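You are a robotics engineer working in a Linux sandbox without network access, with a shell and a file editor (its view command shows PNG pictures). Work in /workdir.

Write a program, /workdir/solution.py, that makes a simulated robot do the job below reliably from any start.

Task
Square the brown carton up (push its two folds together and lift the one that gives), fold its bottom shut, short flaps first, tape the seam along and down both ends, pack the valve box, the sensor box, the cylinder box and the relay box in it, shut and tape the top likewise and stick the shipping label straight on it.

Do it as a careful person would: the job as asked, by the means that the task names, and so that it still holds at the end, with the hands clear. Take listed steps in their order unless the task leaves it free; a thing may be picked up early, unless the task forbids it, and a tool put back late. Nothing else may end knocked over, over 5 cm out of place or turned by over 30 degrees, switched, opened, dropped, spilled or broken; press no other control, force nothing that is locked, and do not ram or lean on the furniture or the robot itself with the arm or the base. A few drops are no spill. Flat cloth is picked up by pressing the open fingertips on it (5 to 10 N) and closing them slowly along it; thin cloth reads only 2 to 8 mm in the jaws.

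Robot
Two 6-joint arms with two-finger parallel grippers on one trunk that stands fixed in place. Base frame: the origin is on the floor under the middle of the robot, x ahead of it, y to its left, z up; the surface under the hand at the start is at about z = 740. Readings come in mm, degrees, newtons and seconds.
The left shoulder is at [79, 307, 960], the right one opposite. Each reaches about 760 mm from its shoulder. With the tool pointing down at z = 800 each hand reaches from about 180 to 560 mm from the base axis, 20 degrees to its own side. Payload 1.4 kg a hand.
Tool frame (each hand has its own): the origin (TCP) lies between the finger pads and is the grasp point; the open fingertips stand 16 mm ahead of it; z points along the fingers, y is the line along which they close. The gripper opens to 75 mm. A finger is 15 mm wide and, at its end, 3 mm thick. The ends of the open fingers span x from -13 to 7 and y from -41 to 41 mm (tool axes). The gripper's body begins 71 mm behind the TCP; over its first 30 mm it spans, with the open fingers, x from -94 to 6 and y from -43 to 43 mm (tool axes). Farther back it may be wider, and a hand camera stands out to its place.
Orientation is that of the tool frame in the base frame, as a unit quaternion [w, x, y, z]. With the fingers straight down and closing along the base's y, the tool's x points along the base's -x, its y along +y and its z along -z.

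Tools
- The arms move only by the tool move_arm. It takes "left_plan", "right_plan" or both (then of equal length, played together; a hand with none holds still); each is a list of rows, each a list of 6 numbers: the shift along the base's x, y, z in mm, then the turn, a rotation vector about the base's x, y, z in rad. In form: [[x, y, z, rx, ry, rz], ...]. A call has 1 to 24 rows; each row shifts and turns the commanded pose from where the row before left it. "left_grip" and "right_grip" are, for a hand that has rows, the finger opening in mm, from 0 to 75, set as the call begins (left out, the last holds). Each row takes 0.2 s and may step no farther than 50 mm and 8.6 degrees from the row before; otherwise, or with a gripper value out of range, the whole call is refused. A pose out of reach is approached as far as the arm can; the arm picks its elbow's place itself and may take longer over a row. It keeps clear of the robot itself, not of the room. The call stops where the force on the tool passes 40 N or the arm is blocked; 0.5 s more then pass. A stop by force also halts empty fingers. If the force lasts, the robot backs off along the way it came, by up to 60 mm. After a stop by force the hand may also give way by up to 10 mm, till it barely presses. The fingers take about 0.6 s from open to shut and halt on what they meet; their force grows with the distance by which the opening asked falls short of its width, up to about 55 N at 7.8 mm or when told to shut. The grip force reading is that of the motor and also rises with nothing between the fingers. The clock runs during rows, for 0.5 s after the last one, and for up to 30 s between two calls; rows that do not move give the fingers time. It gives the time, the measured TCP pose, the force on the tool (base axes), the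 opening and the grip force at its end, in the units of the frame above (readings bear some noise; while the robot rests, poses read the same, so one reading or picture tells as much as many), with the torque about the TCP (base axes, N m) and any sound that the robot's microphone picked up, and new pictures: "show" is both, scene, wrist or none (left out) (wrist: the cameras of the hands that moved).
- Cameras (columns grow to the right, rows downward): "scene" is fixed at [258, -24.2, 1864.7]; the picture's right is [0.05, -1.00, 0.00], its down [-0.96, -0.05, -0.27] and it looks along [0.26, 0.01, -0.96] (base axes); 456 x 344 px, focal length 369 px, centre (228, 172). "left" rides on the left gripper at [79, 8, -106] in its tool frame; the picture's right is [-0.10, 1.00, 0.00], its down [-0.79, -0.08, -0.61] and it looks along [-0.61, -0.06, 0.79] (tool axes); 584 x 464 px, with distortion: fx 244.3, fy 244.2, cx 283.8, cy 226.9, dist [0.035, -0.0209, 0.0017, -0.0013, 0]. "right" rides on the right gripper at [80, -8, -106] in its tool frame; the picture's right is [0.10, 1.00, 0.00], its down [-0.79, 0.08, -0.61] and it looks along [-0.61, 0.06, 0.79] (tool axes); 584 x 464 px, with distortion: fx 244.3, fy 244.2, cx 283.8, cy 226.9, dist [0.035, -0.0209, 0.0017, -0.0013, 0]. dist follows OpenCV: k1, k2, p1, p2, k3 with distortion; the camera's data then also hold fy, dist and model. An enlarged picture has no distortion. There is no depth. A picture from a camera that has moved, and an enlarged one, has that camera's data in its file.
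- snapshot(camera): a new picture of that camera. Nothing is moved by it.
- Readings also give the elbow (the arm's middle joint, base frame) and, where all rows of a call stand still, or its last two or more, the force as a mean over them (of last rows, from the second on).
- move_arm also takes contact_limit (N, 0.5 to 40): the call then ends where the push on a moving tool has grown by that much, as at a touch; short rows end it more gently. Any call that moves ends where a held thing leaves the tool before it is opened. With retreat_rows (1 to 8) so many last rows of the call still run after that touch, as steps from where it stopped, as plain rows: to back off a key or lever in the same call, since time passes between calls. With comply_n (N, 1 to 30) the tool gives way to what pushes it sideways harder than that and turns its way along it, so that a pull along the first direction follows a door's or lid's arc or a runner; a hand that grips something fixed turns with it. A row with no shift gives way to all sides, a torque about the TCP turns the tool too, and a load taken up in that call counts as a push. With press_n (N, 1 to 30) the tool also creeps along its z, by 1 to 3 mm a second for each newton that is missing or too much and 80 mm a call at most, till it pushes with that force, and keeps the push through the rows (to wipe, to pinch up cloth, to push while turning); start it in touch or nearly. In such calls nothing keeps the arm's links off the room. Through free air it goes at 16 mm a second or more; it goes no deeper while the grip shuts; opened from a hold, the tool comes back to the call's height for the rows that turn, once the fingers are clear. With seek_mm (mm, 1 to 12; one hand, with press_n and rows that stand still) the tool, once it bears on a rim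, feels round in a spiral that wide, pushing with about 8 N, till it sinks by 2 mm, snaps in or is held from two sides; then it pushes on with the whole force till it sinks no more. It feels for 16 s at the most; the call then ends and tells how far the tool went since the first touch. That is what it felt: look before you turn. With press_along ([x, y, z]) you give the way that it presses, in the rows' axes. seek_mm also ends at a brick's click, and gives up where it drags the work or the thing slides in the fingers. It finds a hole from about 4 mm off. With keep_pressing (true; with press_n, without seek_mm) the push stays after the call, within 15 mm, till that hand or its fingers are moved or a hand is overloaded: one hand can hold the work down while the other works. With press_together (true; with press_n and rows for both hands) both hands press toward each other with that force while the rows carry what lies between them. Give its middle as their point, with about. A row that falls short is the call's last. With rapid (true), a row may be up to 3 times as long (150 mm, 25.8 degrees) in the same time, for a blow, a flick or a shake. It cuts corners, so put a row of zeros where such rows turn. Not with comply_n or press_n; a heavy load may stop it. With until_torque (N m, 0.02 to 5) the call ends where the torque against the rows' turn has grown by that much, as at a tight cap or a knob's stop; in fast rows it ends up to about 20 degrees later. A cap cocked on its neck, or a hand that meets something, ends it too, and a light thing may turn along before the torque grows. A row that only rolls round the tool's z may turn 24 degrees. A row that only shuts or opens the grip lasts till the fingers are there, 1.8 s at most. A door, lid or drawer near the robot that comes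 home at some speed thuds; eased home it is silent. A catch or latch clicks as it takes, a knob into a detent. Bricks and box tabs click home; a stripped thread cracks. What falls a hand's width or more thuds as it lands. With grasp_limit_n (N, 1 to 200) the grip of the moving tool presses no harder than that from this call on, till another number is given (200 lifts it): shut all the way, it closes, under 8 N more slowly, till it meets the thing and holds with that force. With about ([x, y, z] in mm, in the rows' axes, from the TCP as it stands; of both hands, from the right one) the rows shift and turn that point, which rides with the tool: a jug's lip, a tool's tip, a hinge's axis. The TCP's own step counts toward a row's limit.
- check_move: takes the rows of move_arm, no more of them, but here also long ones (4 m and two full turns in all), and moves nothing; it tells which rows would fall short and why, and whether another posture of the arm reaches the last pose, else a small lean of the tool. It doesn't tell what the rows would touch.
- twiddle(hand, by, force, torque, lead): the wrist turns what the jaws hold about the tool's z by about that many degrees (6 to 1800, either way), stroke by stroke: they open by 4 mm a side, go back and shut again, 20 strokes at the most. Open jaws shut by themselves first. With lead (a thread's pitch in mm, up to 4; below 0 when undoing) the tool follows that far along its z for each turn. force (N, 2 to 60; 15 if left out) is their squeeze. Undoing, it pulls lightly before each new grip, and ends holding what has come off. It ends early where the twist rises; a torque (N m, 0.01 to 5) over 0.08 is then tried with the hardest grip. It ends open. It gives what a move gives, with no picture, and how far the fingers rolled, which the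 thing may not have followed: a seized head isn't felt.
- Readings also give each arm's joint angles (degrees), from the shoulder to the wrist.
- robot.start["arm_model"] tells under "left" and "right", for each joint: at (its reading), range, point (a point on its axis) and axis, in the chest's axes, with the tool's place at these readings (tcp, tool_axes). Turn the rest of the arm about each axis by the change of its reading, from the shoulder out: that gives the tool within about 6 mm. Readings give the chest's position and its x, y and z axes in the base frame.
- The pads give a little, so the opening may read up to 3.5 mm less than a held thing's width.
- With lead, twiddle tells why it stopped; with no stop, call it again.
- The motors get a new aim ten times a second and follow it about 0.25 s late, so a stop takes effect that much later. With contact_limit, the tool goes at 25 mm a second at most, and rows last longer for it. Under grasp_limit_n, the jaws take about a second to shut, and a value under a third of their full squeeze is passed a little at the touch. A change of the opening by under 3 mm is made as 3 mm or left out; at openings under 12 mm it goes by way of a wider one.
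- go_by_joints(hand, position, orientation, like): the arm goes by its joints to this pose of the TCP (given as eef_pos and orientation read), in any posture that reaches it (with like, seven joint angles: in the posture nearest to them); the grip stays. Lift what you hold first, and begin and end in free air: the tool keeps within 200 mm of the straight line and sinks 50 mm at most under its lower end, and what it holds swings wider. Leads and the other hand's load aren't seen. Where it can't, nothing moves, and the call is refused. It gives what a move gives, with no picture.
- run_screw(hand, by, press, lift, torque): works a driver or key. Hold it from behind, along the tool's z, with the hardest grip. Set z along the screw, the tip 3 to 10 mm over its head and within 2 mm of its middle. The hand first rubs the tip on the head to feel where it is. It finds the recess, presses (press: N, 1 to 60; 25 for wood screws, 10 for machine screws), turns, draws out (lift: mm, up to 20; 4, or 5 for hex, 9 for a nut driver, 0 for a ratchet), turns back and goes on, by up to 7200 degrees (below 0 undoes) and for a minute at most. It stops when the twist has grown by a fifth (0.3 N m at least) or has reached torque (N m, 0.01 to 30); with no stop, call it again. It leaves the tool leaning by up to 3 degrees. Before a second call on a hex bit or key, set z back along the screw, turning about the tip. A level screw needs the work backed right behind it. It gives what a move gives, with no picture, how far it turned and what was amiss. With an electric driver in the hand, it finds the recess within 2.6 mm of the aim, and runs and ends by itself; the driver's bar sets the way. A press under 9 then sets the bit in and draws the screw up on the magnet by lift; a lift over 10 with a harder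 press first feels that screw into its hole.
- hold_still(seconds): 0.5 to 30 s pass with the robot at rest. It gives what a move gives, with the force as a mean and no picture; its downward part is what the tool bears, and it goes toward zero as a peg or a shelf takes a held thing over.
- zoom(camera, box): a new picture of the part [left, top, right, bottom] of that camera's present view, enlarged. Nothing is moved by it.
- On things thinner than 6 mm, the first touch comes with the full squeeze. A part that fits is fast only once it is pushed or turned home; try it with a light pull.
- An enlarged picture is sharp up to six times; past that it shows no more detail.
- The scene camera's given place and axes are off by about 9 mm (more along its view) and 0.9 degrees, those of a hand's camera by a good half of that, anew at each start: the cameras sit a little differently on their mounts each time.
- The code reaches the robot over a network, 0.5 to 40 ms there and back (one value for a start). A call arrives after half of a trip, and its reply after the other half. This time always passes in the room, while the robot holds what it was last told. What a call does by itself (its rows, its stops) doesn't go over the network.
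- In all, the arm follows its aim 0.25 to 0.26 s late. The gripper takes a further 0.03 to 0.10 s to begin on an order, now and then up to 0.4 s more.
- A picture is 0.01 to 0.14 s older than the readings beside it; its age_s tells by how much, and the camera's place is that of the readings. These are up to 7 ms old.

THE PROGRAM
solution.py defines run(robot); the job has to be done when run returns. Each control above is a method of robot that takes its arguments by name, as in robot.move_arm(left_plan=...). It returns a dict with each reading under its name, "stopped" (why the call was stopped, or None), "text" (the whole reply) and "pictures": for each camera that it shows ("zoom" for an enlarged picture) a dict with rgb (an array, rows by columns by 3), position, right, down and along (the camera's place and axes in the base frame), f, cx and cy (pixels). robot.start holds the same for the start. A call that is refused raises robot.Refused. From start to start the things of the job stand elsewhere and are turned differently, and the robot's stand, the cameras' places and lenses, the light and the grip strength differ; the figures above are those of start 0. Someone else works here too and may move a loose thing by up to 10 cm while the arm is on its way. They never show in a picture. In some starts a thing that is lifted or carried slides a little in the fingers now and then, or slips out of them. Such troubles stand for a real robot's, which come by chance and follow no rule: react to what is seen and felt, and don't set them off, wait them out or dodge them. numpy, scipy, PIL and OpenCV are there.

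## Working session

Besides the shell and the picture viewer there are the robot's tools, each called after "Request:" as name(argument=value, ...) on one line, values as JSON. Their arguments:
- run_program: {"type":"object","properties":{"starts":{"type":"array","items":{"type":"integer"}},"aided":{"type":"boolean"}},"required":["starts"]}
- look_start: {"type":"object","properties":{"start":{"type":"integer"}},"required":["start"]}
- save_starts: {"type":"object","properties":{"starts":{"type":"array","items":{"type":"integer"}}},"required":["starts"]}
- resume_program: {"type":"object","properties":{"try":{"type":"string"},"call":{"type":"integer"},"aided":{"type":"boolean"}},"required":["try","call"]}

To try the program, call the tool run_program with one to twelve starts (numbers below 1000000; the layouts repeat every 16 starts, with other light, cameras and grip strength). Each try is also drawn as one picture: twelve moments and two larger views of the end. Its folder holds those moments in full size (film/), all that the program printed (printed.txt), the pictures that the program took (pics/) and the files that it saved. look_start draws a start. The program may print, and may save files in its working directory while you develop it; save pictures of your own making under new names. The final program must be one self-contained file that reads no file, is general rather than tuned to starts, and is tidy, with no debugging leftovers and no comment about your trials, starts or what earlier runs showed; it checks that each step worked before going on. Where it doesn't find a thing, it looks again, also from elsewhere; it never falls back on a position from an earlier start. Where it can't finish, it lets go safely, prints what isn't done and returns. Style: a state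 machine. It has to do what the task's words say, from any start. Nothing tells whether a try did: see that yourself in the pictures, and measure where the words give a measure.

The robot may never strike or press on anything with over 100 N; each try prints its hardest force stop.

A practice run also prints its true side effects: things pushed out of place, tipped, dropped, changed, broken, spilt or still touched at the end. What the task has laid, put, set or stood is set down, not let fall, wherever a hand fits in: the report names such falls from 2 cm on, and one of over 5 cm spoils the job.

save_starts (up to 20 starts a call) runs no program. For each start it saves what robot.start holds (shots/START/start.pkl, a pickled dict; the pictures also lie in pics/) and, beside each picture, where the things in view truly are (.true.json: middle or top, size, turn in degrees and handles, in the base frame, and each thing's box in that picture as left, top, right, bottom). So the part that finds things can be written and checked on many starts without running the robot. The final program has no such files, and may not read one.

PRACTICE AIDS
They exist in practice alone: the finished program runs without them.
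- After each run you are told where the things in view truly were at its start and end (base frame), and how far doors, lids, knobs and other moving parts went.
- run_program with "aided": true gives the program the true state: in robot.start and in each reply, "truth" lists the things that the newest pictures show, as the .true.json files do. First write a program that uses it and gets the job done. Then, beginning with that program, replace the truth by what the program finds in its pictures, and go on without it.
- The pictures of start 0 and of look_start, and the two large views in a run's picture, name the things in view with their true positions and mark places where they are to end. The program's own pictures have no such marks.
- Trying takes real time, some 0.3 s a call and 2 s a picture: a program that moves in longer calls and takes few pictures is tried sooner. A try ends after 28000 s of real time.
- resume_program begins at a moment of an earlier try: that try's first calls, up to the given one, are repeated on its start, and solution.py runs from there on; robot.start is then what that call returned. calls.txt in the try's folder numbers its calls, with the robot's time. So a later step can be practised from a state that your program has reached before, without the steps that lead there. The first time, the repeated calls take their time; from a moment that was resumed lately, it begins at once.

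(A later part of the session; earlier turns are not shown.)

Request:
run_program(starts=[4,6,7,12,13,14,15], aided=true)

```text
start 4: the program ran to its end; ended at 222 s after 132 calls; force stops 0; side effects: none; picture: runs/086_start4/film.png
truly, at the start (base frame, mm): brown carton middle [497.0, -312.0, 742.0], turned -100.0 degrees; valve box middle [637.0, 125.0, 758.0], turned -9.0 degrees; brown carton inside top [453.0, -304.0, 818.0], turned -100.0 degrees; sensor box middle [434.0, -104.0, 754.0], turned 175.0 degrees; cylinder box middle [419.0, 43.0, 756.0], turned 44.0 degrees; relay box middle [402.0, 166.0, 757.0], turned -60.0 degrees; shipping label middle [535.0, -37.0, 815.0], turned -102.0 degrees; brown carton left bottom flap middle [419.0, -263.0, 748.0], turned to 0.0 degrees (shut 90.0, open 0.0); brown carton front bottom flap middle [409.0, -297.0, 742.0], turned to 0.0 degrees (shut 90.0, open 0.0); brown carton left wall middle [503.0, -278.0, 748.0], turned to 2.0 degrees (shut 90.0, open 0.0); brown carton back bottom flap middle [383.0, -444.0, 751.0], turned to 0.0 degrees (shut 90.0, open 0.0); brown carton back wall middle [470.0, -460.0, 751.0], turned to 178.0 degrees (shut 90.0, open 0.0); brown carton left top flap middle [586.0, -293.0, 748.0], turned to 0.0 degrees (shut 90.0, open 0.0); brown carton front top flap middle [584.0, -328.0, 742.0], turned to 0.0 degrees (shut 90.0, open 0.0); label feeder middle [565.0, -43.0, 777.0], turned -102.0 degrees; red scrap tray middle [570.0, 650.0, 752.0], turned -90.0 degrees
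truly, at the end (base frame, mm): brown carton middle [354.0, -259.0, 866.0], turned -58.0 degrees; valve box middle [637.0, 125.0, 758.0], turned -9.0 degrees; brown carton inside top [419.0, -217.0, 911.0], turned -58.0 degrees; sensor box middle [492.0, 79.0, 754.0], turned 151.0 degrees; cylinder box middle [387.0, 86.0, 756.0], turned 160.0 degrees; relay box middle [402.0, 166.0, 757.0], turned -60.0 degrees; shipping label middle [535.0, -37.0, 815.0], turned -102.0 degrees; brown carton front bottom flap middle [353.0, -259.0, 955.0], turned to -1.5 degrees (shut 90.0, open 0.0); brown carton right bottom flap middle [481.0, -316.0, 951.0], turned to 0.0 degrees (shut 90.0, open 0.0); brown carton front top flap middle [355.0, -258.0, 778.0], turned to 1.1 degrees (shut 90.0, open 0.0)
truly, parts that move: brown carton left bottom flap turns from 90 (shut) to 0 (open) degrees: 0 at the start, 0 to 105 on the way, 62.9 at the end; brown carton front bottom flap turns from 90 (shut) to 0 (open) degrees: 0 at the start, -9.4 to 0.4 on the way, -1.5 at the end; brown carton left wall turns from 90 (shut) to 0 (open) degrees: 2 at the start, 2 to 125.9 on the way, 86.5 at the end; brown carton back bottom flap turns from 90 (shut) to 0 (open) degrees: 0 at the start, -9.2 to 0.6 on the way, -1.4 at the end; brown carton back wall turns from 90 (shut) to 0 (open) degrees: 178 at the start, 54.1 to 178 on the way, 93.5 at the end; brown carton left top flap turns from 90 (shut) to 0 (open) degrees: 0 at the start, 0 to 1.5 on the way, 1.4 at the end; brown carton front top flap turns from 90 (shut) to 0 (open) degrees: 0 at the start, 0 to 1.4 on the way, 1.1 at the end; brown carton back top flap turns from 90 (shut) to 0 (open) degrees: 0 at the start, 0 to 1.3 on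 the way, 0.6 at the end
fold_short_flaps: no clear way to fold the flaps
fold_short_flaps: no clear way to fold the flaps
fold_short_flaps: no clear way to fold the flaps
fold_short_flaps: no clear way to fold the flaps

start 6: the program ran to its end; ended at 816 s after 570 calls; force stops 0; side effects: none; picture: runs/086_start6/film.png
truly, at the start (base frame, mm): brown carton middle [420.0, -305.0, 742.0], turned -90.0 degrees; valve box middle [594.0, 38.0, 758.0], turned -134.0 degrees; brown carton inside top [375.0, -305.0, 818.0], turned -90.0 degrees; sensor box middle [478.0, -114.0, 754.0], turned 33.0 degrees; cylinder box middle [332.0, 37.0, 756.0], turned -138.0 degrees; relay box middle [344.0, -75.0, 757.0], turned -103.0 degrees; shipping label middle [565.0, -90.0, 815.0], turned -90.0 degrees; brown carton left bottom flap middle [335.0, -270.0, 748.0], turned to 0.0 degrees (shut 90.0, open 0.0); brown carton front bottom flap middle [331.0, -305.0, 742.0], turned to 0.0 degrees (shut 90.0, open 0.0); brown carton left wall middle [420.0, -270.0, 748.0], turned to 2.0 degrees (shut 90.0, open 0.0); brown carton back bottom flap middle [331.0, -455.0, 751.0], turned to 0.0 degrees (shut 90.0, open 0.0); brown carton back wall middle [420.0, -455.0, 751.0], turned to 178.0 degrees (shut 90.0, open 0.0); brown carton left top flap middle [505.0, -270.0, 748.0], turned to 0.0 degrees (shut 90.0, open 0.0); brown carton front top flap middle [509.0, -305.0, 742.0], turned to 0.0 degrees (shut 90.0, open 0.0); brown carton back top flap middle [509.0, -455.0, 751.0], turned to 0.0 degrees (shut 90.0, open 0.0); red scrap tray middle [470.0, 650.0, 752.0], turned -90.0 degrees
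truly, at the end (base frame, mm): brown carton middle [497.0, -125.0, 792.0], turned -57.0 degrees; shipping label middle [395.0, -192.0, 845.0], turned -147.0 degrees; red scrap tray middle [470.0, 650.0, 752.0], turned -90.0 degrees; red tape gun middle [472.0, -696.0, 769.0], turned 10.0 degrees
truly, parts that move: brown carton left bottom flap turns from 90 (shut) to 0 (open) degrees: 0 at the start, 0 to 172 on the way, 89.7 at the end; brown carton front bottom flap turns from 90 (shut) to 0 (open) degrees: 0 at the start, -1.8 to 90.5 on the way, 90 at the end; brown carton left wall turns from 90 (shut) to 0 (open) degrees: 2 at the start, 2 to 135 on the way, 87.4 at the end; brown carton back bottom flap turns from 90 (shut) to 0 (open) degrees: 0 at the start, -10.6 to 90.5 on the way, 90 at the end; brown carton back wall turns from 90 (shut) to 0 (open) degrees: 178 at the start, 45 to 178 on the way, 92.6 at the end; brown carton left top flap turns from 90 (shut) to 0 (open) degrees: 0 at the start, 0 to 172 on the way, 98.7 at the end; brown carton front top flap turns from 90 (shut) to 0 (open) degrees: 0 at the start, -0.8 to 90.5 on the way, 90.5 at the end; brown carton back top flap turns from 90 (shut) to 0 (open) degrees: 0 at the start, 0 to 90.6 on the way, 90.4 at the end
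square: the carton did not give
all done

start 7: the program ran to its end; ended at 387 s after 266 calls; force stops 0; side effects: none; picture: runs/086_start7/film.png
truly, at the start (base frame, mm): brown carton middle [547.0, -290.0, 742.0], turned -105.0 degrees; valve box middle [527.0, 158.0, 758.0], turned -95.0 degrees; brown carton inside top [504.0, -278.0, 818.0], turned -105.0 degrees; sensor box middle [637.0, -102.0, 754.0], turned 167.0 degrees; cylinder box middle [498.0, 29.0, 756.0], turned 55.0 degrees; relay box middle [664.0, 148.0, 757.0], turned 91.0 degrees; shipping label middle [740.0, -58.0, 815.0], turned -75.0 degrees; brown carton front bottom flap middle [461.0, -266.0, 742.0], turned to 0.0 degrees (shut 90.0, open 0.0); brown carton back bottom flap middle [421.0, -411.0, 751.0], turned to 0.0 degrees (shut 90.0, open 0.0); brown carton left bottom flap middle [474.0, -234.0, 748.0], turned to 0.0 degrees (shut 90.0, open 0.0); brown carton back wall middle [507.0, -434.0, 751.0], turned to 178.0 degrees (shut 90.0, open 0.0); brown carton left wall middle [556.0, -256.0, 748.0], turned to 2.0 degrees (shut 90.0, open 0.0); brown carton front top flap middle [632.0, -314.0, 742.0], turned to 0.0 degrees (shut 90.0, open 0.0); brown carton left top flap middle [638.0, -279.0, 748.0], turned to 0.0 degrees (shut 90.0, open 0.0); brown carton back top flap middle [592.0, -458.0, 751.0], turned to 0.0 degrees (shut 90.0, open 0.0)
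truly, at the end (base frame, mm): brown carton middle [444.0, -209.0, 866.0], turned -34.0 degrees; valve box middle [527.0, 158.0, 758.0], turned -95.0 degrees; brown carton inside top [487.0, -146.0, 911.0], turned -34.0 degrees; sensor box middle [638.0, -101.0, 754.0], turned 166.0 degrees; cylinder box middle [429.0, 144.0, 756.0], turned 30.0 degrees; relay box middle [664.0, 148.0, 757.0], turned 91.0 degrees; shipping label middle [740.0, -58.0, 815.0], turned -75.0 degrees; red tape gun middle [452.0, -562.0, 769.0], turned 28.0 degrees
truly, parts that move: brown carton front bottom flap turns from 90 (shut) to 0 (open) degrees: 0 at the start, -1.5 to 90.5 on the way, 90.5 at the end; brown carton back bottom flap turns from 90 (shut) to 0 (open) degrees: 0 at the start, -9.5 to 90.8 on the way, 90.4 at the end; brown carton left bottom flap turns from 90 (shut) to 0 (open) degrees: 0 at the start, 0 to 172 on the way, 99.1 at the end; brown carton back wall turns from 90 (shut) to 0 (open) degrees: 178 at the start, 45 to 178 on the way, 92.6 at the end; brown carton left wall turns from 90 (shut) to 0 (open) degrees: 2 at the start, 2 to 135 on the way, 87.4 at the end; brown carton front top flap turns from 90 (shut) to 0 (open) degrees: 0 at the start, -0.3 to 2.4 on the way, 0.9 at the end; brown carton left top flap turns from 90 (shut) to 0 (open) degrees: 0 at the start, 0 to 2.4 on the way, 1.2 at the end; brown carton back top flap turns from 90 (shut) to 0 (open) degrees: 0 at the start, -0.1 to 3.6 on the way, 0.4 at the end
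fold_long_flaps: no clear way to fold the flaps
turn_over: no clear way to carry the carton
turn_over: no clear way to carry the carton
turn_over: no clear way to carry the carton

start 12: the program ran to its end; ended at 882 s after 611 calls; force stops 0; side effects: none; picture: runs/086_start12/film.png
truly, at the start (base frame, mm): valve box middle [367.0, -83.0, 758.0], turned 2.0 degrees; brown carton inside top [493.0, -249.0, 818.0], turned -103.0 degrees; sensor box middle [655.0, 177.0, 754.0], turned -132.0 degrees; cylinder box middle [367.0, 45.0, 756.0], turned 129.0 degrees; relay box middle [461.0, 177.0, 757.0], turned 39.0 degrees; shipping label middle [497.0, -13.0, 815.0], turned -59.0 degrees; brown carton left bottom flap middle [462.0, -206.0, 748.0], turned to 0.0 degrees (shut 90.0, open 0.0); brown carton front bottom flap middle [450.0, -239.0, 742.0], turned to 0.0 degrees (shut 90.0, open 0.0); brown carton back bottom flap middle [415.0, -385.0, 751.0], turned to 0.0 degrees (shut 90.0, open 0.0); brown carton left wall middle [545.0, -225.0, 748.0], turned to 2.0 degrees (shut 90.0, open 0.0); brown carton right bottom flap middle [411.0, -420.0, 744.0], turned to -0.0 degrees (shut 90.0, open 0.0); label feeder middle [524.0, 3.0, 777.0], turned -59.0 degrees; brown carton back wall middle [502.0, -405.0, 751.0], turned to 178.0 degrees (shut 90.0, open 0.0); brown carton left top flap middle [627.0, -245.0, 748.0], turned to 0.0 degrees (shut 90.0, open 0.0); brown carton front top flap middle [623.0, -280.0, 742.0], turned to 0.0 degrees (shut 90.0, open 0.0); brown carton back top flap middle [588.0, -426.0, 751.0], turned to 0.0 degrees (shut 90.0, open 0.0)
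truly, at the end (base frame, mm): brown carton middle [495.0, -144.0, 792.0], turned -55.0 degrees; shipping label middle [395.0, -216.0, 845.0], turned -141.0 degrees
truly, parts that move: brown carton left bottom flap turns from 90 (shut) to 0 (open) degrees: 0 at the start, 0 to 172 on the way, 89.7 at the end; brown carton front bottom flap turns from 90 (shut) to 0 (open) degrees: 0 at the start, -1.2 to 90.5 on the way, 90 at the end; brown carton back bottom flap turns from 90 (shut) to 0 (open) degrees: 0 at the start, -10.6 to 90.6 on the way, 90 at the end; brown carton left wall turns from 90 (shut) to 0 (open) degrees: 2 at the start, 2 to 133.6 on the way, 87.4 at the end; brown carton right bottom flap turns from 90 (shut) to 0 (open) degrees: -0 at the start, -0 to 172 on the way, 89.7 at the end; brown carton back wall turns from 90 (shut) to 0 (open) degrees: 178 at the start, 46.4 to 178 on the way, 92.6 at the end; brown carton left top flap turns from 90 (shut) to 0 (open) degrees: 0 at the start, 0 to 172 on the way, 98.6 at the end; brown carton front top flap turns from 90 (shut) to 0 (open) degrees: 0 at the start, -1 to 90.5 on the way, 90.5 at the end
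pack: no clear route for the arm
all done

start 13: the program ran to its end; ended at 872 s after 601 calls; force stops 0; side effects: none; picture: runs/086_start13/film.png
truly, at the start (base frame, mm): brown carton middle [471.0, -189.0, 742.0], turned -73.0 degrees; valve box middle [549.0, 4.0, 758.0], turned -11.0 degrees; brown carton inside top [428.0, -202.0, 818.0], turned -73.0 degrees; sensor box middle [665.0, 247.0, 754.0], turned -51.0 degrees; cylinder box middle [437.0, 79.0, 756.0], turned 7.0 degrees; relay box middle [439.0, 222.0, 757.0], turned -39.0 degrees; shipping label middle [682.0, 13.0, 815.0], turned -89.0 degrees; brown carton left bottom flap middle [379.0, -180.0, 748.0], turned to 0.0 degrees (shut 90.0, open 0.0); brown carton front bottom flap middle [386.0, -215.0, 742.0], turned to 0.0 degrees (shut 90.0, open 0.0); brown carton left wall middle [461.0, -156.0, 748.0], turned to 2.0 degrees (shut 90.0, open 0.0); brown carton left top flap middle [542.0, -131.0, 748.0], turned to 0.0 degrees (shut 90.0, open 0.0); brown carton back bottom flap middle [429.0, -359.0, 751.0], turned to 0.0 degrees (shut 90.0, open 0.0); brown carton front top flap middle [556.0, -163.0, 742.0], turned to 0.0 degrees (shut 90.0, open 0.0); brown carton back wall middle [514.0, -333.0, 751.0], turned to 178.0 degrees (shut 90.0, open 0.0); brown carton back top flap middle [599.0, -307.0, 751.0], turned to 0.0 degrees (shut 90.0, open 0.0); label feeder middle [713.0, 14.0, 777.0], turned -89.0 degrees
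truly, at the end (base frame, mm): brown carton middle [507.0, -114.0, 792.0], turned -54.0 degrees; shipping label middle [412.0, -184.0, 845.0], turned -144.0 degrees
truly, parts that move: brown carton left bottom flap turns from 90 (shut) to 0 (open) degrees: 0 at the start, 0 to 172 on the way, 89.7 at the end; brown carton front bottom flap turns from 90 (shut) to 0 (open) degrees: 0 at the start, 0 to 90.5 on the way, 90 at the end; brown carton left wall turns from 90 (shut) to 0 (open) degrees: 2 at the start, 2 to 135 on the way, 87.4 at the end; brown carton left top flap turns from 90 (shut) to 0 (open) degrees: 0 at the start, 0 to 172 on the way, 99.6 at the end; brown carton back bottom flap turns from 90 (shut) to 0 (open) degrees: 0 at the start, -10.3 to 90.7 on the way, 90 at the end; brown carton front top flap turns from 90 (shut) to 0 (open) degrees: 0 at the start, -1.2 to 90.6 on the way, 90.5 at the end; brown carton back wall turns from 90 (shut) to 0 (open) degrees: 178 at the start, 45 to 178 on the way, 92.6 at the end; brown carton back top flap turns from 90 (shut) to 0 (open) degrees: 0 at the start, -0.8 to 90.6 on the way, 90.5 at the end
pack: the arm was stopped (stopped in row 7 (right hand): the held thing left the tool; the commanded pose is now the measured one)
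all done

start 14: the program ran to its end; ended at 827 s after 558 calls; force stops 0; side effects: none; picture: runs/086_start14/film.png
truly, at the start (base frame, mm): brown carton middle [470.0, -205.0, 742.0], turned -90.0 degrees; valve box middle [669.0, 112.0, 758.0], turned 172.0 degrees; brown carton inside top [425.0, -205.0, 818.0], turned -90.0 degrees; sensor box middle [483.0, 261.0, 754.0], turned 2.0 degrees; cylinder box middle [391.0, 44.0, 756.0], turned -81.0 degrees; relay box middle [518.0, 183.0, 757.0], turned -68.0 degrees; shipping label middle [615.0, 10.0, 815.0], turned -90.0 degrees; brown carton left bottom flap middle [385.0, -170.0, 748.0], turned to 0.0 degrees (shut 90.0, open 0.0); brown carton front bottom flap middle [381.0, -205.0, 742.0], turned to 0.0 degrees (shut 90.0, open 0.0); brown carton left wall middle [470.0, -170.0, 748.0], turned to 2.0 degrees (shut 90.0, open 0.0); brown carton back bottom flap middle [381.0, -355.0, 751.0], turned to 0.0 degrees (shut 90.0, open 0.0); brown carton left top flap middle [555.0, -170.0, 748.0], turned to 0.0 degrees (shut 90.0, open 0.0); brown carton back wall middle [470.0, -355.0, 751.0], turned to 178.0 degrees (shut 90.0, open 0.0); brown carton front top flap middle [559.0, -205.0, 742.0], turned to 0.0 degrees (shut 90.0, open 0.0); brown carton back top flap middle [559.0, -355.0, 751.0], turned to 0.0 degrees (shut 90.0, open 0.0); label feeder middle [646.0, 10.0, 777.0], turned -90.0 degrees
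truly, at the end (base frame, mm): brown carton middle [511.0, -102.0, 792.0], turned -55.0 degrees; shipping label middle [412.0, -172.0, 845.0], turned -145.0 degrees; red tape gun middle [519.0, -593.0, 769.0], turned 23.0 degrees
truly, parts that move: brown carton left bottom flap turns from 90 (shut) to 0 (open) degrees: 0 at the start, 0 to 172 on the way, 89.7 at the end; brown carton front bottom flap turns from 90 (shut) to 0 (open) degrees: 0 at the start, -1.5 to 90.5 on the way, 90 at the end; brown carton left wall turns from 90 (shut) to 0 (open) degrees: 2 at the start, 2 to 135 on the way, 87.4 at the end; brown carton back bottom flap turns from 90 (shut) to 0 (open) degrees: 0 at the start, -9.6 to 90.5 on the way, 90 at the end; brown carton left top flap turns from 90 (shut) to 0 (open) degrees: 0 at the start, 0 to 172 on the way, 99 at the end; brown carton back wall turns from 90 (shut) to 0 (open) degrees: 178 at the start, 45 to 178 on the way, 92.6 at the end; brown carton front top flap turns from 90 (shut) to 0 (open) degrees: 0 at the start, -1.9 to 90.6 on the way, 90.5 at the end; brown carton back top flap turns from 90 (shut) to 0 (open) degrees: 0 at the start, -0.6 to 90.6 on the way, 90.4 at the end
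square: the carton did not give
all done

start 15: the program ran to its end; ended at 356 s after 247 calls; force stops 0; side effects: none; picture: runs/086_start15/film.png
truly, at the start (base frame, mm): brown carton middle [446.0, -217.0, 742.0], turned -82.0 degrees; valve box middle [375.0, 65.0, 758.0], turned 145.0 degrees; brown carton inside top [402.0, -224.0, 818.0], turned -82.0 degrees; sensor box middle [361.0, 217.0, 754.0], turned 71.0 degrees; cylinder box middle [480.0, 123.0, 756.0], turned -97.0 degrees; relay box middle [654.0, 272.0, 757.0], turned -132.0 degrees; shipping label middle [605.0, 66.0, 815.0], turned -87.0 degrees; brown carton left bottom flap middle [357.0, -195.0, 748.0], turned to 0.0 degrees (shut 90.0, open 0.0); brown carton front bottom flap middle [359.0, -230.0, 742.0], turned to 0.0 degrees (shut 90.0, open 0.0); brown carton left wall middle [441.0, -182.0, 748.0], turned to 2.0 degrees (shut 90.0, open 0.0); brown carton left top flap middle [525.0, -170.0, 748.0], turned to 0.0 degrees (shut 90.0, open 0.0); brown carton front top flap middle [534.0, -204.0, 742.0], turned to 0.0 degrees (shut 90.0, open 0.0); brown carton back bottom flap middle [381.0, -378.0, 751.0], turned to 0.0 degrees (shut 90.0, open 0.0); brown carton back wall middle [468.0, -365.0, 751.0], turned to 178.0 degrees (shut 90.0, open 0.0); brown carton back top flap middle [556.0, -352.0, 751.0], turned to 0.0 degrees (shut 90.0, open 0.0); label feeder middle [636.0, 68.0, 777.0], turned -87.0 degrees
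truly, at the end (base frame, mm): brown carton middle [431.0, -214.0, 866.0], turned -34.0 degrees; valve box middle [450.0, 220.0, 758.0], turned 60.0 degrees; brown carton inside top [474.0, -150.0, 911.0], turned -34.0 degrees; sensor box middle [361.0, 217.0, 754.0], turned 71.0 degrees; cylinder box middle [434.0, 136.0, 756.0], turned 0.0 degrees; relay box middle [654.0, 272.0, 757.0], turned -132.0 degrees; shipping label middle [605.0, 66.0, 815.0], turned -87.0 degrees
truly, parts that move: brown carton left bottom flap turns from 90 (shut) to 0 (open) degrees: 0 at the start, 0 to 172 on the way, 99 at the end; brown carton front bottom flap turns from 90 (shut) to 0 (open) degrees: 0 at the start, -1.8 to 90.6 on the way, 90.5 at the end; brown carton left wall turns from 90 (shut) to 0 (open) degrees: 2 at the start, 2 to 135 on the way, 87.4 at the end; brown carton left top flap turns from 90 (shut) to 0 (open) degrees: 0 at the start, 0 to 3.1 on the way, 1.1 at the end; brown carton front top flap turns from 90 (shut) to 0 (open) degrees: 0 at the start, 0 to 3.9 on the way, 1.2 at the end; brown carton back bottom flap turns from 90 (shut) to 0 (open) degrees: 0 at the start, -10.5 to 90.6 on the way, 90.4 at the end; brown carton back wall turns from 90 (shut) to 0 (open) degrees: 178 at the start, 45 to 178 on the way, 92.6 at the end; brown carton back top flap turns from 90 (shut) to 0 (open) degrees: 0 at the start, -0.6 to 6.2 on the way, 1.7 at the end
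turn_over: no clear way to carry the carton
turn_over: no clear way to carry the carton
turn_over: no clear way to carry the carton
turn_over: no clear way to carry the carton
```

```bash
cd /workdir && sed -n 283,385p src/g_job.py
```

```text
    def good_for_packing(self, spot, ease):
        return (self.good_for_folding(self.on_spot(spot, 0), ease)
                and self.mover.can(carrying(self.on_spot(self.standing_spot, 3), spot, 1), 10 - ease, LOOSE))

    def flat_at(self, fold):
        return self.carton.at(fold @ inv(self.carton.fold()) @ self.carton.T)

    def lies_on_table(self, carton):
        return min(apply(carton.T, vec(s, 0, 0))[0] for s in (-200, 200)) > self.world.near + 25

    def good_for_opening(self, fold, ease):
        flat = self.flat_at(fold)
        stroke, square = squaring(flat, fold), flat.opened(90)
        return (self.lies_on_table(flat) and all(self.clear_of_fixtures(flat.opened(degrees), 4 - ease) for degrees in (100, OVERBENT))
                and all(self.clear_of_fixtures(square.at(T), 16 - 2 * ease) for T in square.flight(self.standing_spot))
                and self.mover.can(stroke._replace(make=lambda *option: piece(stroke.make(*option), AT_GOAL)), 10 - ease, LOOSE)
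                and self.mover.can(standing(square, self.standing_spot), 2, LOOSE))

    def good_for_squaring(self, fold, ease):
        flat = self.flat_at(fold)
        on_the_way = [self.carton.at(blend(self.carton.T, flat.T, t)) for t in (0.35, 0.7, 1)]
        return (self.lies_on_table(flat) and all(self.clear_of_fixtures(c, -4 - ease) for c in on_the_way)
                and self.mover.can(squaring(flat, self.open_spot), 10 - ease, LOOSE))

    def zone(self):
        """The blocks over the table that the carton and the hands beside it still need."""
        blocks = [("work", spot @ pose(vec(30, 15, 0)), vec(170, 110, 100)) for spot in (self.standing_spot, self.taping_spot, self.packing_spot)]
        if "carton squared" not in self.done:
            blocks += self.mover.low_parts(squaring(self.flat_at(self.flat_spot), self.open_spot), LOOSE)
            folds = [blend(self.carton.fold(), self.flat_spot, t) for t in (0.3, 0.65, 1)] + [self.open_spot]
            blocks += [block for fold in folds for block in self.flat_at(fold).blocks()] + self.flat_at(self.open_spot).opened(OVERBENT + 10).blocks()
        return blocks

    def box_spots(self, box, zone=()):
        """Free spots for a box, the roomy ones first."""
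        for margin in (18, 8):
            spots = spots_around(370, 20, 0, range(250, 680, 22), range(-100, 340, 22), range(0, 360, 30), box.half[2], 0)
            yield from self.free_spots(box, spots, zone, margin)

    def clear_zone(self):
        """Moves the boxes that lie in the way or on another thing."""
        zone = self.zone()
        for _ in BOXES:
            in_the_way = [box for box in self.unpacked() if Room(zone).gap(moved_balls(box.T, box.balls())) < 3]
            in_the_way = [box for box in self.unpacked() if box.perch] or sorted(in_the_way, key=lambda box: -box.half[0])
            if in_the_way:
                box = in_the_way[sum(self.mishaps.values()) % len(in_the_way)]
                self.relocate(box, self.box_spots(box, zone))

    def slide(self):
        """Gets the flat carton to where both hands reach its folds; the longer that takes, the less exact it need be."""
        near = span(self.carton.fold(), self.flat_spot, 25, 7) < self.visits[self.step]
        if near and self.lies_on_table(self.carton) and self.mover.can(squaring(self.carton, self.open_spot), ignore=LOOSE):
            self.flat_spot = self.carton.fold()
            self.clear_zone()
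            return self.square
        self.clear_zone()
        goal = self.flat_at(self.flat_spot).T
        self.arms.move(piece(self.approach(sliding, self.carton, goal), 1), mm=14, degrees=3)
        self.carton.T = goal
        self.find(self.carton)
        return self.slide

    # ---- squaring up

    def square(self):
        arms, carton = self.arms, self.carton
        if carton.squareness > 79:
            self.done.add("carton squared")
            return self.stand
        if carton.squareness < 4 and not self.mover.can(squaring(carton, self.open_spot), -4):
            return self.slide
        ways = self.feel_for_folds(self.approach(squaring, carton, self.open_spot))
        carton.pushed = True
        arms.move(piece(ways, 2, AT_GOAL), mm=10, degrees=4)
        if norm(arms.tip("left") - arms.tip("right")) > 330:
            arms.move({h: way[2::-1] for h, way in ways.items()}, mm=15)
            raise Trouble("the carton did not give")
        carton.become(self.flat_at(self.open_spot).opened(90))
        arms.move(piece(ways, AT_GOAL, LETTING_BACK), mm=14, degrees=5)
        arms.wait(14.5)  # the folds set slowly
        arms.move(piece(ways, LETTING_BACK), mm=14, degrees=5)
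        self.find(carton)
        return self.square

    def feel_for_folds(self, ways):
        """Sets both hands on the table and pushes the carton against the left one; gives the ways, set right by what was felt."""
        arms, along = self.arms, self.carton.T[:3, 0]
        flat = self.carton.squareness < 4
        down = {"left": ways["left"][1], "right": placed(pose(-4 * flat * UP), ways["right"])[1]}
        arms.move({h: [goal, goal._replace(force=-4 * UP * (flat or h == "left"))] for h, goal in down.items()}, mm=10)
        shift = {"left": BESIDE * along - arms.lag("left")}
        shift["right"] = (shift["left"] @ along) * along + flat * (2 - arms.lag("right")[2]) * UP
        ways = {h: placed(pose(shift[h]), way[:AT_GOAL]) + placed(pose(shift[h] * UP), way[AT_GOAL:]) for h, way in ways.items()}
        arms.move({"right": placed(pose(-BESIDE * along), ways["right"])[1]})
        arms.move(piece(ways, 2, 3), mm=7)
        require(not flat or 360 < (arms.tip("left") - arms.tip("right")) @ along < 398, "the fingers missed the folds")
        return ways

    def stand(self):
        carton = self.carton
        if carton.quarters == 2:
```

```bash
cd /workdir && cat src/e_strokes.py
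```

```text
from d_room import *
# ---------------------------------------------------------------- strokes
# Most are given in a work frame: x along the carton to its left end, y toward the robot, z up.

ALONG, NEAR = AHEAD, LEFTWARD
END = HALF_LENGTH + BOARD
FLOOR = 2.5 * BOARD - 2 * HALF_HEIGHT
SHUT = {"left": 0, "right": 0}


def choices(*axes):
    """Every mix of the axes' values, led by a cost that grows with the place of each value in its axis."""
    return [(3.0 * sum(k for k, _ in mix), *(value for _, value in mix)) for mix in itertools.product(*map(enumerate, axes))]


def in_step(moments):
    return {hand: [moment[hand] for moment in moments] for hand in moments[0]}


def piece(ways, first, last=None):
    return {hand: way[first:last] for hand, way in ways.items()}


def pointing(lean, azimuth):
    """The direction that leans from straight down toward that azimuth."""
    return toward(-UP, toward(ALONG, NEAR, azimuth), lean)


def touching(p, into, z, x, newtons=0.0):
    """The shut fingertips pressing at p on a face."""
    R = frame(ZERO, z, x)[:3, :3]
    bulge = 8.5 * abs(R[:, 0] @ into) + 3 * abs(R[:, 1] @ into)
    return Push(pose(p - bulge * into, R) @ pose(vec(1.5, 0, 0) - TIP), newtons * into)


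def looking(hand, T):
    return Stroke("look from elsewhere", T, choices(), lambda: {hand: [pose()]}, {hand: 75})


# ---- taking, setting down and dragging; a grip is the tool's pose in the thing's frame

def grips(thing):
    leans = choices(thing.holds(), (0, 15, -15, 28, -28, 40, -38, 48))
    return [(cost, frame(hold, toward(-UP, -x, lean), x=x)) for cost, hold, lean in leans for x in (AHEAD, -AHEAD)]


def taking(thing, offers, spare=26.0):
    """Down on a thing with one of the (cost, hand, grip) offered; if the jaws come askew, they turn it as they shut."""
    def make(hand, grip, skew, cant):
        T = turned(grip, rad(vec(cant, 0, skew)), grip[:3, 3])
        return {hand: [shifted(T, 45 * UP - 20 * T[:3, 2]), shifted(T, 25 * UP), T, shifted(T, 45 * UP)]}
    options = [(cost + 0.5 * abs(skew) + 1.5 * abs(cant), hand, grip, skew, cant)
               for cost, hand, grip in offers for skew in (0, 8, -8, 16, -16, 24, -24) for cant in (0, 12, -12)]
    return Stroke(f"take the {thing.name}", thing.T, options, make, dict.fromkeys(SIDE, min(thing.width + spare, 75)), touch=(thing.name, "table"))


def setting_down(thing, hand, grip, spots):
    def make(spot):
        return {hand: [shifted(spot @ grip, 45 * UP), shifted(spot @ grip, -2 * UP), shifted(spot @ grip, 55 * UP)]}
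    return Stroke(f"set the {thing.name} down", pose(), spots, make, {hand: thing.width + 18}, ("table",), (thing.name,))


def dragging(tool, moves, newtons, drag):
    """Fingers that come down, press, and take along through these moves what lies under them."""
    way = [move @ tool for move in moves]
    pulls = [drag * level(b[:3, 3] - a[:3, 3] + 1e-3) for a, b in zip([tool] + way, way)]
    return ([shifted(tool, 35 * UP), tool, Push(tool, -newtons * UP)] + [Push(T, pull - newtons * UP) for T, pull in zip(way, pulls)]
            + [Push(way[-1], -newtons * UP), way[-1], shifted(way[-1], 45 * UP)])


def sliding(carton, goal):
    """Two fingers can turn the flat carton only while it moves, so they go in loops where the straight way is too short."""
    loops = max(round((8 * deg(norm(turn_between(carton.T, goal))) - norm(goal[:3, 3] - carton.p)) / 100 + 0.3), 0)
    moves = [shifted(blend(carton.T, goal, t), bool(loops) * 17 * min(1, 6 * (1 - t)) * toward(AHEAD, LEFTWARD, 360 * loops * t)) @ inv(carton.T)
             for t in fractions(4 + 8 * loops)]

    def make(hand, offset, lean, azimuth):
        x = toward(AHEAD, LEFTWARD, azimuth)
        return {hand: dragging(touching(apply(carton.T, vec(offset, 6, 0)), -UP, toward(-UP, -x, lean), x).pose, moves, 8, 4)}
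    options = [(*o, azimuth) for o in choices(("right", "left"), (0, 40), (0, 15, -15, 28)) for azimuth in range(0, 360, 30)]
    return Stroke("slide the flat carton", pose(), options, make, dict.fromkeys(SIDE, 75), touch=("carton", "table"))


# ---- squaring up, standing and turning the carton

BESIDE, OVERBENT = 14.0, 134.0
AT_GOAL, LETTING_BACK = -7, -4  # the moments of squaring with which its last two parts begin


def on_fold(hand, p, lean, away, force=ZERO):
    """The foremost corner of the shut fingertips at p, facing the other hand."""
    inward = -SIDE[hand] * ALONG
    corner = vec(7, -3 * SIDE[hand], 16)
    T = frame(p, rx(-rad(away)) @ toward(-UP, inward, lean), x=rx(-rad(away)) @ (NEAR + 0.2 * inward))
    return Push(T @ pose(-corner), force, corner)


def squaring(carton, goal):
    """Down beside the folds, against them and round to square; then along to the goal and far past square, since it springs back.

    Until the right wall is steep, a fingertip would slide down it, so the side of the finger bears on its upper edge.
    """
    drift = inv(carton.fold()) @ goal

    def make(left_lean, left_away, right_lean, right_away):
        def moment(degrees, newtons, out=0.0, up=0.0):
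            lifted = np.interp(degrees, (70, 95), (0, 1))
            leans = np.interp(degrees, (95, 130), (left_lean, 62)), np.interp(degrees, (10, 82, 112, 135, 160), (0, right_lean, 45, 45, 20))
            left = vec(15 * lifted * np.tan(rad(degrees - 90)), 0, BOARD + 15 * lifted)
            edge = vec(-2 * HALF_LENGTH - BOARD * np.sin(rad(degrees)), 0, BOARD) + 2 * HALF_WIDTH * toward(-ALONG, UP, degrees)
            right = edge + np.interp(degrees, (16, 70), (4, 14)) * toward(-UP, ALONG, min(leans[1], 90 - degrees))
            force = newtons * unit(left - right)
            down = 5 * (1 - lifted) if newtons else 0
            return {"left": on_fold("left", left + vec(out, 0, up), leans[0], left_away, vec(-force[0], 0, -down)),
                    "right": on_fold("right", right + vec(-out, 0, up), leans[1], right_away, force)}
        first = max(carton.squareness, 2)
        arc = [m for m in ((3, 23), (6, 28), (10, 26), (16, 18), (25, 11), (40, 6), (58, 4), (70, 4), (82, 4), (95, 4)) if m[0] > first]
        here = in_step([moment(*m) for m in ((first, 0, BESIDE, 30), (first, 0, BESIDE), (first, 4), *arc)])
        there = in_step([moment(*m) for m in ((100, 4), (116, 4), (OVERBENT, 4), (116, 1), (100, 0), (90, 0, 20), (90, 0, 35, 30))])
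        return {h: here[h] + placed(drift, there[h]) for h in SIDE}
    options = choices((38, 28), (12, 26, 38), (4, 12), (8, 22))
    return Stroke("square the carton", carton.fold(), options, make, SHUT, ("table",), ("carton",))


def standing(carton, spot):
    """The left hand pinches the uppermost bottom flap and stands the carton on its top flaps."""
    def make(dip, skew, along):
        a = carton.angles[0]
        edge = HALF_WIDTH * vec(-np.cos(a), np.sin(a), 0) + vec(along, BOARD + 1, 18 - HINGE["back"] - FLAP)
        pinch = frame(edge, toward(UP, -AHEAD, skew), x=AHEAD + UP)
        dipped = turned(pinch, rad(dip) * AHEAD, edge)
        flight = carton.flight(spot)[1:]
        return {"left": [carton.T @ shifted(dipped, -50 * rx(rad(dip)) @ UP), carton.T @ dipped,
                         *(T @ pinch for T in flight), flight[-1] @ shifted(pinch, -30 * UP - 35 * pinch[:3, 2])]}
    options = choices((5, 0, 10, 15), (45, 55, 35, 62), (15, 35))
    return Stroke("stand the carton up", pose(), options, make, {"left": 44}, ignore=("carton",))


def carrying(carton, spot, roll):
    """Both hands press on the end walls and take the carton to the spot, rolling it on by that many quarters."""
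    middle = pose(carton.p, rz(carton.yaw))
    moves = [T @ inv(carton.T) @ middle for T in carton.flight(spot, roll)]

    def way(hand, lean, slope):
        inward = -SIDE[hand] * ALONG
        corner = vec(-11 if hand == "left" else 7, 0, 16)
        T = frame(-END * inward, toward(inward, toward(-NEAR, -UP, slope), lean), x=-SIDE[hand] * inward) @ pose(-corner)
        off, press = shifted(T, -24 * inward), Push(T, 7 * inward, corner)
        spin = np.linspace(0, rad(36) * roll * (hand == "right"), len(moves))
        frames = [move @ pose(R=rx(-angle)) for move, angle in zip(moves, spin)]
        return placed(middle, [off, T, press]) + [placed(W, [press])[0] for W in frames] + placed(frames[-1], [T, off])

    def make(*aims):
        return {"left": way("left", *aims[:2]), "right": way("right", *aims[2:])}
    options = choices((28, 35, 39), (45, 60, 30), (52, 60, 68), (30, 15, 45))
    return Stroke("carry the carton", pose(), options, make, {"left": 50, "right": 0}, ignore=("carton",))


# ---- flaps

LEAD = 16.0  # by how many degrees the finger's goal runs ahead of the flap; steps are (that angle, the push)
YIELDING = (48, 60, 85), (1, 0.85, 0.72)  # a crease resists less once it has broken
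TO_THE_FLAP = [(-22, 0), (-3, 0)]
FOLDING = [(30, 6), (60, 6), (90, 6)]
OFF_THE_FLAP = [(80, 0), (55, 0), (35, 0), (22, 0, 22)]


def hinge_of(pair, hand):
    """The middle of the hinge on that hand's side, and the way out from there."""
    out, half = (SIDE[hand] * ALONG, HALF_LENGTH) if pair == SHORT else (-SIDE[hand] * NEAR, HALF_WIDTH)
    return (half + BOARD / 2) * out + (HINGE[pair[0]] - HALF_HEIGHT) * UP, out


def folding(carton, pair, hands, steps=TO_THE_FLAP + FOLDING + OFF_THE_FLAP):
    """These hands fold the flaps on their sides in turn, while the other hand backs the carton: as high as it can, lest that tip."""
    def make(left_lean, azimuth, right_lean, turn):
        def aims(degrees):
            if pair == LONG:
                return {"left": (pointing(left_lean, azimuth), ALONG), "right": (pointing(right_lean, -70), toward(ALONG, NEAR, turn))}
            steeper = 0.14 * max(degrees, 0)
            return {"left": (pointing(left_lean - steeper, azimuth), -toward(ALONG, NEAR, azimuth)),
                    "right": (pointing(right_lean - steeper, 0) - turn * NEAR, NEAR)}

        def on_card(hand, degrees, lever, away=0.0):
            hinge, out = hinge_of(pair, hand)
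            face = toward(out, UP, degrees)
            slant = -22 * ALONG * ((pair, hand) == (LONG, "left"))  # this finger lies along the card, and touches behind its tip
            return touching(hinge + slant + lever * toward(UP, -out, degrees) + (BOARD / 2 + away) * face, -face, *aims(degrees)[hand]).pose

        def moment(hand, degrees, newtons, clear=0.0):
            other, out, high = OTHER[hand], hinge_of(pair, hand)[1], (pair, hand) == (LONG, "left")
            force = -newtons * toward(out, UP, degrees - (np.interp(degrees, (46, 60, 85), (11, -2, 6)) if high else 6))
            back = (min(degrees, newtons), 40) if high else (0, -12, max(-3 - degrees, clear))
            return {hand: Push(on_card(hand, degrees, np.interp(degrees, (30, 80), (65, 56)) + clear), force),
                    other: Push(on_card(other, *back), max(force @ (0.3 * UP - out), 0) * out)}
        return in_step([moment(hand, *step) for hand in hands for step in steps])
    options = (choices((55, 62, 48), (180, 190, 170), (45, 37), (0.5, 0.35, 0.7)) if pair == SHORT
               else choices((52, 44), (171, 160, 178, 150), (40, 48, 32), (110, 130, 90)))
    folded = tuple(f"carton {carton.wall_at(pair, hand)}" for hand in hands)
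    others = [("card", T, half) for name, T, half in carton.blocks() if not name.startswith(folded)]
    return Stroke("fold the flaps", carton.lid(), options, make, SHUT, ("card",), ("carton",), blocks=others)


def creasing(carton, wall, goal=None):
    """Down over a folded short flap and its wall with open jaws, out to the wall, along with the carton to its goal and up again."""
    drift = pose() if goal is None else inv(carton.lid()) @ goal.lid()

    def make(lean, across):
        way = [fingertips(vec(s * SIDE[wall], across, z), pointing(lean, -90), x=NEAR) for s, z in ((100, 48), (100, 0), (103, -42), (109, -42))]
        return {"right": way + placed(drift, [*way[:0:-1], shifted(way[0], -12 * UP)])}
    return Stroke("crease a short flap", carton.lid(), choices((0, 8, 16), (32, 24)), make, {"right": 66}, ignore=("carton",))


def holding_shut(carton):
    """The left hand's open fingers shut both long flaps and hold them."""
    def make(lean):
        return {"left": [touching(vec(62, 0, z), -UP, pointing(lean, 180), ALONG, newtons) for z, newtons in ((72, 0), (32, 6), (0, 16))]}
    return Stroke("hold the flaps shut", carton.lid(), choices((45, 53, 37)), make, {"left": 60}, ignore=("carton",))


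# ---- tape: moments are (along, height, the handle's slope, push along, push up) of the roller's axis

BY_WALL = END + ROLLER_RADIUS
UP_AND_OVER = [(-BY_WALL - 25, -58, 95), (-BY_WALL, -58, 95, 5, 0), (-BY_WALL, -14, 95, 5, 0), (-BY_WALL, 2, 93, 2.5, 1), (-END - 6, 26, 90),
               (-END + 17, 26, 90), (-END + 17, ROLLER_RADIUS, 90, 0.5, -2), (-END + 20, ROLLER_RADIUS, 90, 0.5, -7)]
TO_THE_MIDDLE = [(along, ROLLER_RADIUS, slope, 0, -7) for along, slope in ((-70, 88), (-42, 86), (-18, 85))]
LEAN_FORWARD = [(along, ROLLER_RADIUS, 36, 0, -7) for along in (0, 25)]
ON_TO_THE_END = [(along, ROLLER_RADIUS, 36, 0, -7) for along in (32, 60, 88, 103)]
OVER_THE_EDGE = [(END - 6, ROLLER_RADIUS, 36), (BY_WALL, 13, 36), (BY_WALL + 7, 8, 36), (BY_WALL + 7, -5, 36)]
DOWN_THE_END = [(BY_WALL, -8, 36, -3, -1), (BY_WALL, -12, 36, -6, -1), (BY_WALL, -66, 36, -6, 0)]
CUT = [(BY_WALL, -65, 58, -4.5, 0)]
AWAY = [(BY_WALL + 10, -63, 58), (BY_WALL + 45, -50, 55)]
OFF = [(BY_WALL + 70, 45, 50)]
GUN_SHAPE = Gun().balls()


def taping_grips(gun):
    return [(cost, "right", frame(gun.holds()[0], toward(-UP, AHEAD, lean), x=AHEAD)) for cost, lean in choices((15, 25))]


def taping(carton, grasp, moments):
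    """The roller along the seam; grasp is the gun in the tool frame."""
    def gun_at(s, z, slope, along=0.0, up=0.0):
        gun = frame(vec(s, 0, z), NEAR, x=-toward(ALONG, UP, slope)) @ pose(-ROLLER)
        return Push(gun @ inv(grasp), vec(along, 0, up), apply(grasp, ROLLER))

    def make():
        return {"right": [gun_at(*moment) for moment in moments]}
    return Stroke("tape the seam", carton.lid(), choices(), make, {}, ignore=("carton", "tape gun"), load=moved_balls(grasp, GUN_SHAPE))


def steadying(carton, grasp):
    """The left hand bears on the far flap while the gun goes down the end."""
    def make(along, lean, azimuth, roll):
        z = pointing(lean, azimuth)
        return {"left": [touching(vec(along, -56, up), -UP, z, rot(rad(roll) * z) @ UP, newtons) for up, newtons in ((30, 0), (0, 0), (0, 18))]}
    options = choices((80, 65, 90), (62, 50), (130, 140), (25, 5, 45))
    gun = taping(carton, grasp, ON_TO_THE_END + OVER_THE_EDGE + DOWN_THE_END + CUT + AWAY).swept()
    return Stroke("steady the carton", carton.lid(), options, make, {"left": 30}, ignore=("carton",), rest=(gun,))


def viewing_end(carton, hand):
    """This hand hangs beside the end wall on its side, with its camera facing that wall."""
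    def make(lean, near, turn, height):
        return {hand: [frame(vec(SIDE[hand] * (END + 80), near, height), pointing(lean, -90), x=toward(SIDE[hand] * ALONG, NEAR, turn))]}
    return Stroke("look at an end", carton.lid(), choices((20, 0, 35), (60, 20, 100), (38, 55, 20), (-15, 15)), make, {hand: 75})


# ---- packing

class Berth(NamedTuple):
    """Where a box goes in the lid's frame: it comes down at the first place across and is slid through the others."""
    along: float
    across: tuple
    floor: float = FLOOR


# The hand cannot reach the floor by the near wall, so the sensor box shoves the valve box there.
BERTHS = {"valve box": Berth(0, (12, 19)), "sensor box": Berth(0, (-42, 9, -48)),
          "cylinder box": Berth(-15, (-3,)), "relay box": Berth(0, (-40, -47), FLOOR + BOXES["sensor box"][3])}
HAND_FITS = -6.0  # where the TCP lies along the carton when the hand and its camera are midway between the short flaps


def packing_grips(box):
    grip = frame(box.hold(HAND_FITS - BERTHS[box.name].along), -UP, x=AHEAD)
    return [(0, "right", pose(R=rz(turn)) @ grip) for turn in (0, np.pi)]


def reaching_in(across):
    """The way to point at that place on the floor, with the palm clear of the far wall and the wrist of the far flap."""
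    return pointing(np.interp(across, (-48, -20, 19), (15, 8, 5)), -90)


def packing(carton, box):
    berth, middle = BERTHS[box.name], box.grasp[:3, 3]
    along = np.clip(berth.along - middle[0], HAND_FITS - 4, HAND_FITS + 4)

    def at(across, lift):
        z = reaching_in(across)
        return frame(vec(along, across, berth.floor + box.half[2] - box.half[1] * z[1] + lift), z, x=ALONG) @ pose(-middle[2] * UP)

    def make(lean):
        over, inside = (frame(vec(along, across, z), pointing(lean + 4, -90), x=ALONG) for across, z in ((0, FLAP + 45), (berth.across[0] / 2, 10)))
        down = at(berth.across[-1], 1)
        return {"right": [over, inside, at(berth.across[0], 38), *(at(across, 8) for across in berth.across), down, down @ pose(-35 * UP), inside, over]}
    return Stroke(f"pack the {box.name}", carton.lid(), choices((0, 8)), make, {}, ignore=("carton", "table", *BOXES))


def in_the_sweep(box, wall):
    """How far a packed box reaches into the way that this wall's short flap takes when it is creased."""
    T = box.stowed
    depth = HINGE[wall] - HALF_HEIGHT - T[2, 3] - box.half[2]
    free = HALF_LENGTH - np.sqrt(max(FLAP ** 2 - depth ** 2, 0))
    return SIDE[wall] * T[0, 3] + np.abs(T[0, :3]) @ box.half - free


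def nudging(carton, box, distance):
    """Shut fingers reach in between the short flaps and drag a packed box along."""
    T = box.stowed

    def make():
        tool = fingertips(vec(4 - distance / 2, T[1, 3], T[2, 3] + box.half[2]), pointing(T[1, 3] / 4, 90), x=ALONG)
        way = dragging(tool, [pose(t * distance * ALONG) for t in (0.2, 1)], 6, 2)
        clear = pose((tool[2, 3] - FLAP) * UP)
        return {"right": [way[0] @ clear, *way, way[-1] @ clear]}
    return Stroke(f"shift the {box.name}", carton.lid(), choices(), make, {"right": 0}, ignore=("carton",))


# ---- label

LABEL_PLACE = pose(vec(0, 41, 0), rz(np.pi))
LABEL_PINCH = vec(15 - LABEL[0], 0, 0)


def label_grip(dip, skew, roll):
    return frame(LABEL_PINCH, toward(toward(AHEAD, LEFTWARD, skew), -UP, dip), y=roll * UP) @ pose(vec(3, 0, 0) - TIP)


def peeling(feeder, carton):
    """Jaws over and under the label's free end, then up and away; the last pose only shows that it can be laid."""
    label = feeder.T @ feeder.offered()

    def make(dip, skew, roll):
        T = label_grip(dip, skew, roll)
        back = -level(T[:3, 2])
        laid = inv(label) @ carton.lid() @ LABEL_PLACE @ shifted(T, 30 * UP)
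        return {"left": [shifted(T, 42 * back), T, shifted(T, 5 * back + 15 * UP), shifted(T, 25 * back + 70 * UP), laid]}
    options = choices((15, 20, 10, 25), (0, -15, -30, 15, -45, 30, -55), (1, -1))
    return Stroke("peel the label", label, options, make, {"left": 30}, touch=("feeder",))


def dab(along, height, aim, newtons=0):
    lean, azimuth, roll = aim
    return touching(vec(along, LABEL_PLACE[1, 3], height), -UP, pointing(lean, azimuth), toward(ALONG, NEAR, roll), newtons)


def labelling(carton, label):
    """The left hand lays the label, the right one presses its far end and the left slides out."""
    droop = Rotation.align_vectors([UP], [label.T[:3, 2]])[0].as_rotvec()
    laid = LABEL_PLACE @ inv(turned(label.T, droop, apply(label.T, LABEL_PINCH))) @ label.T @ inv(label.grasp)

    def make(*aim):
        left = [shifted(laid, vec(s, 0, z)) for s, z in ((-3, 55), (-3, 30), (0, 7), (0, 7), (0, 7), (30, 9))]
        return {"left": left, "right": [dab(s, z, aim) for s, z in ((-115, 45), (-100, 40), (-32, 25), (-32, 0))] + [dab(-32, 0, aim, 7)] * 2}
    return Stroke("lay the label", carton.lid(), choices((25, 35, 15), (-60, -30, -90), (135, 90, 180)), make, {"right": 0}, ignore=("carton",))


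def dabbing(carton, aim):
    """The right hand's way from there, pressing the rest of the label down."""
    dabs = [dab(s, z, aim, newtons) for s in (-5, 20, 42) for z, newtons in ((15, 0), (0, 0), (0, 7), (15, 0))]
    return placed(carton.lid(), [dab(-32, 15, aim), *dabs, dab(30, 50, aim)])
```

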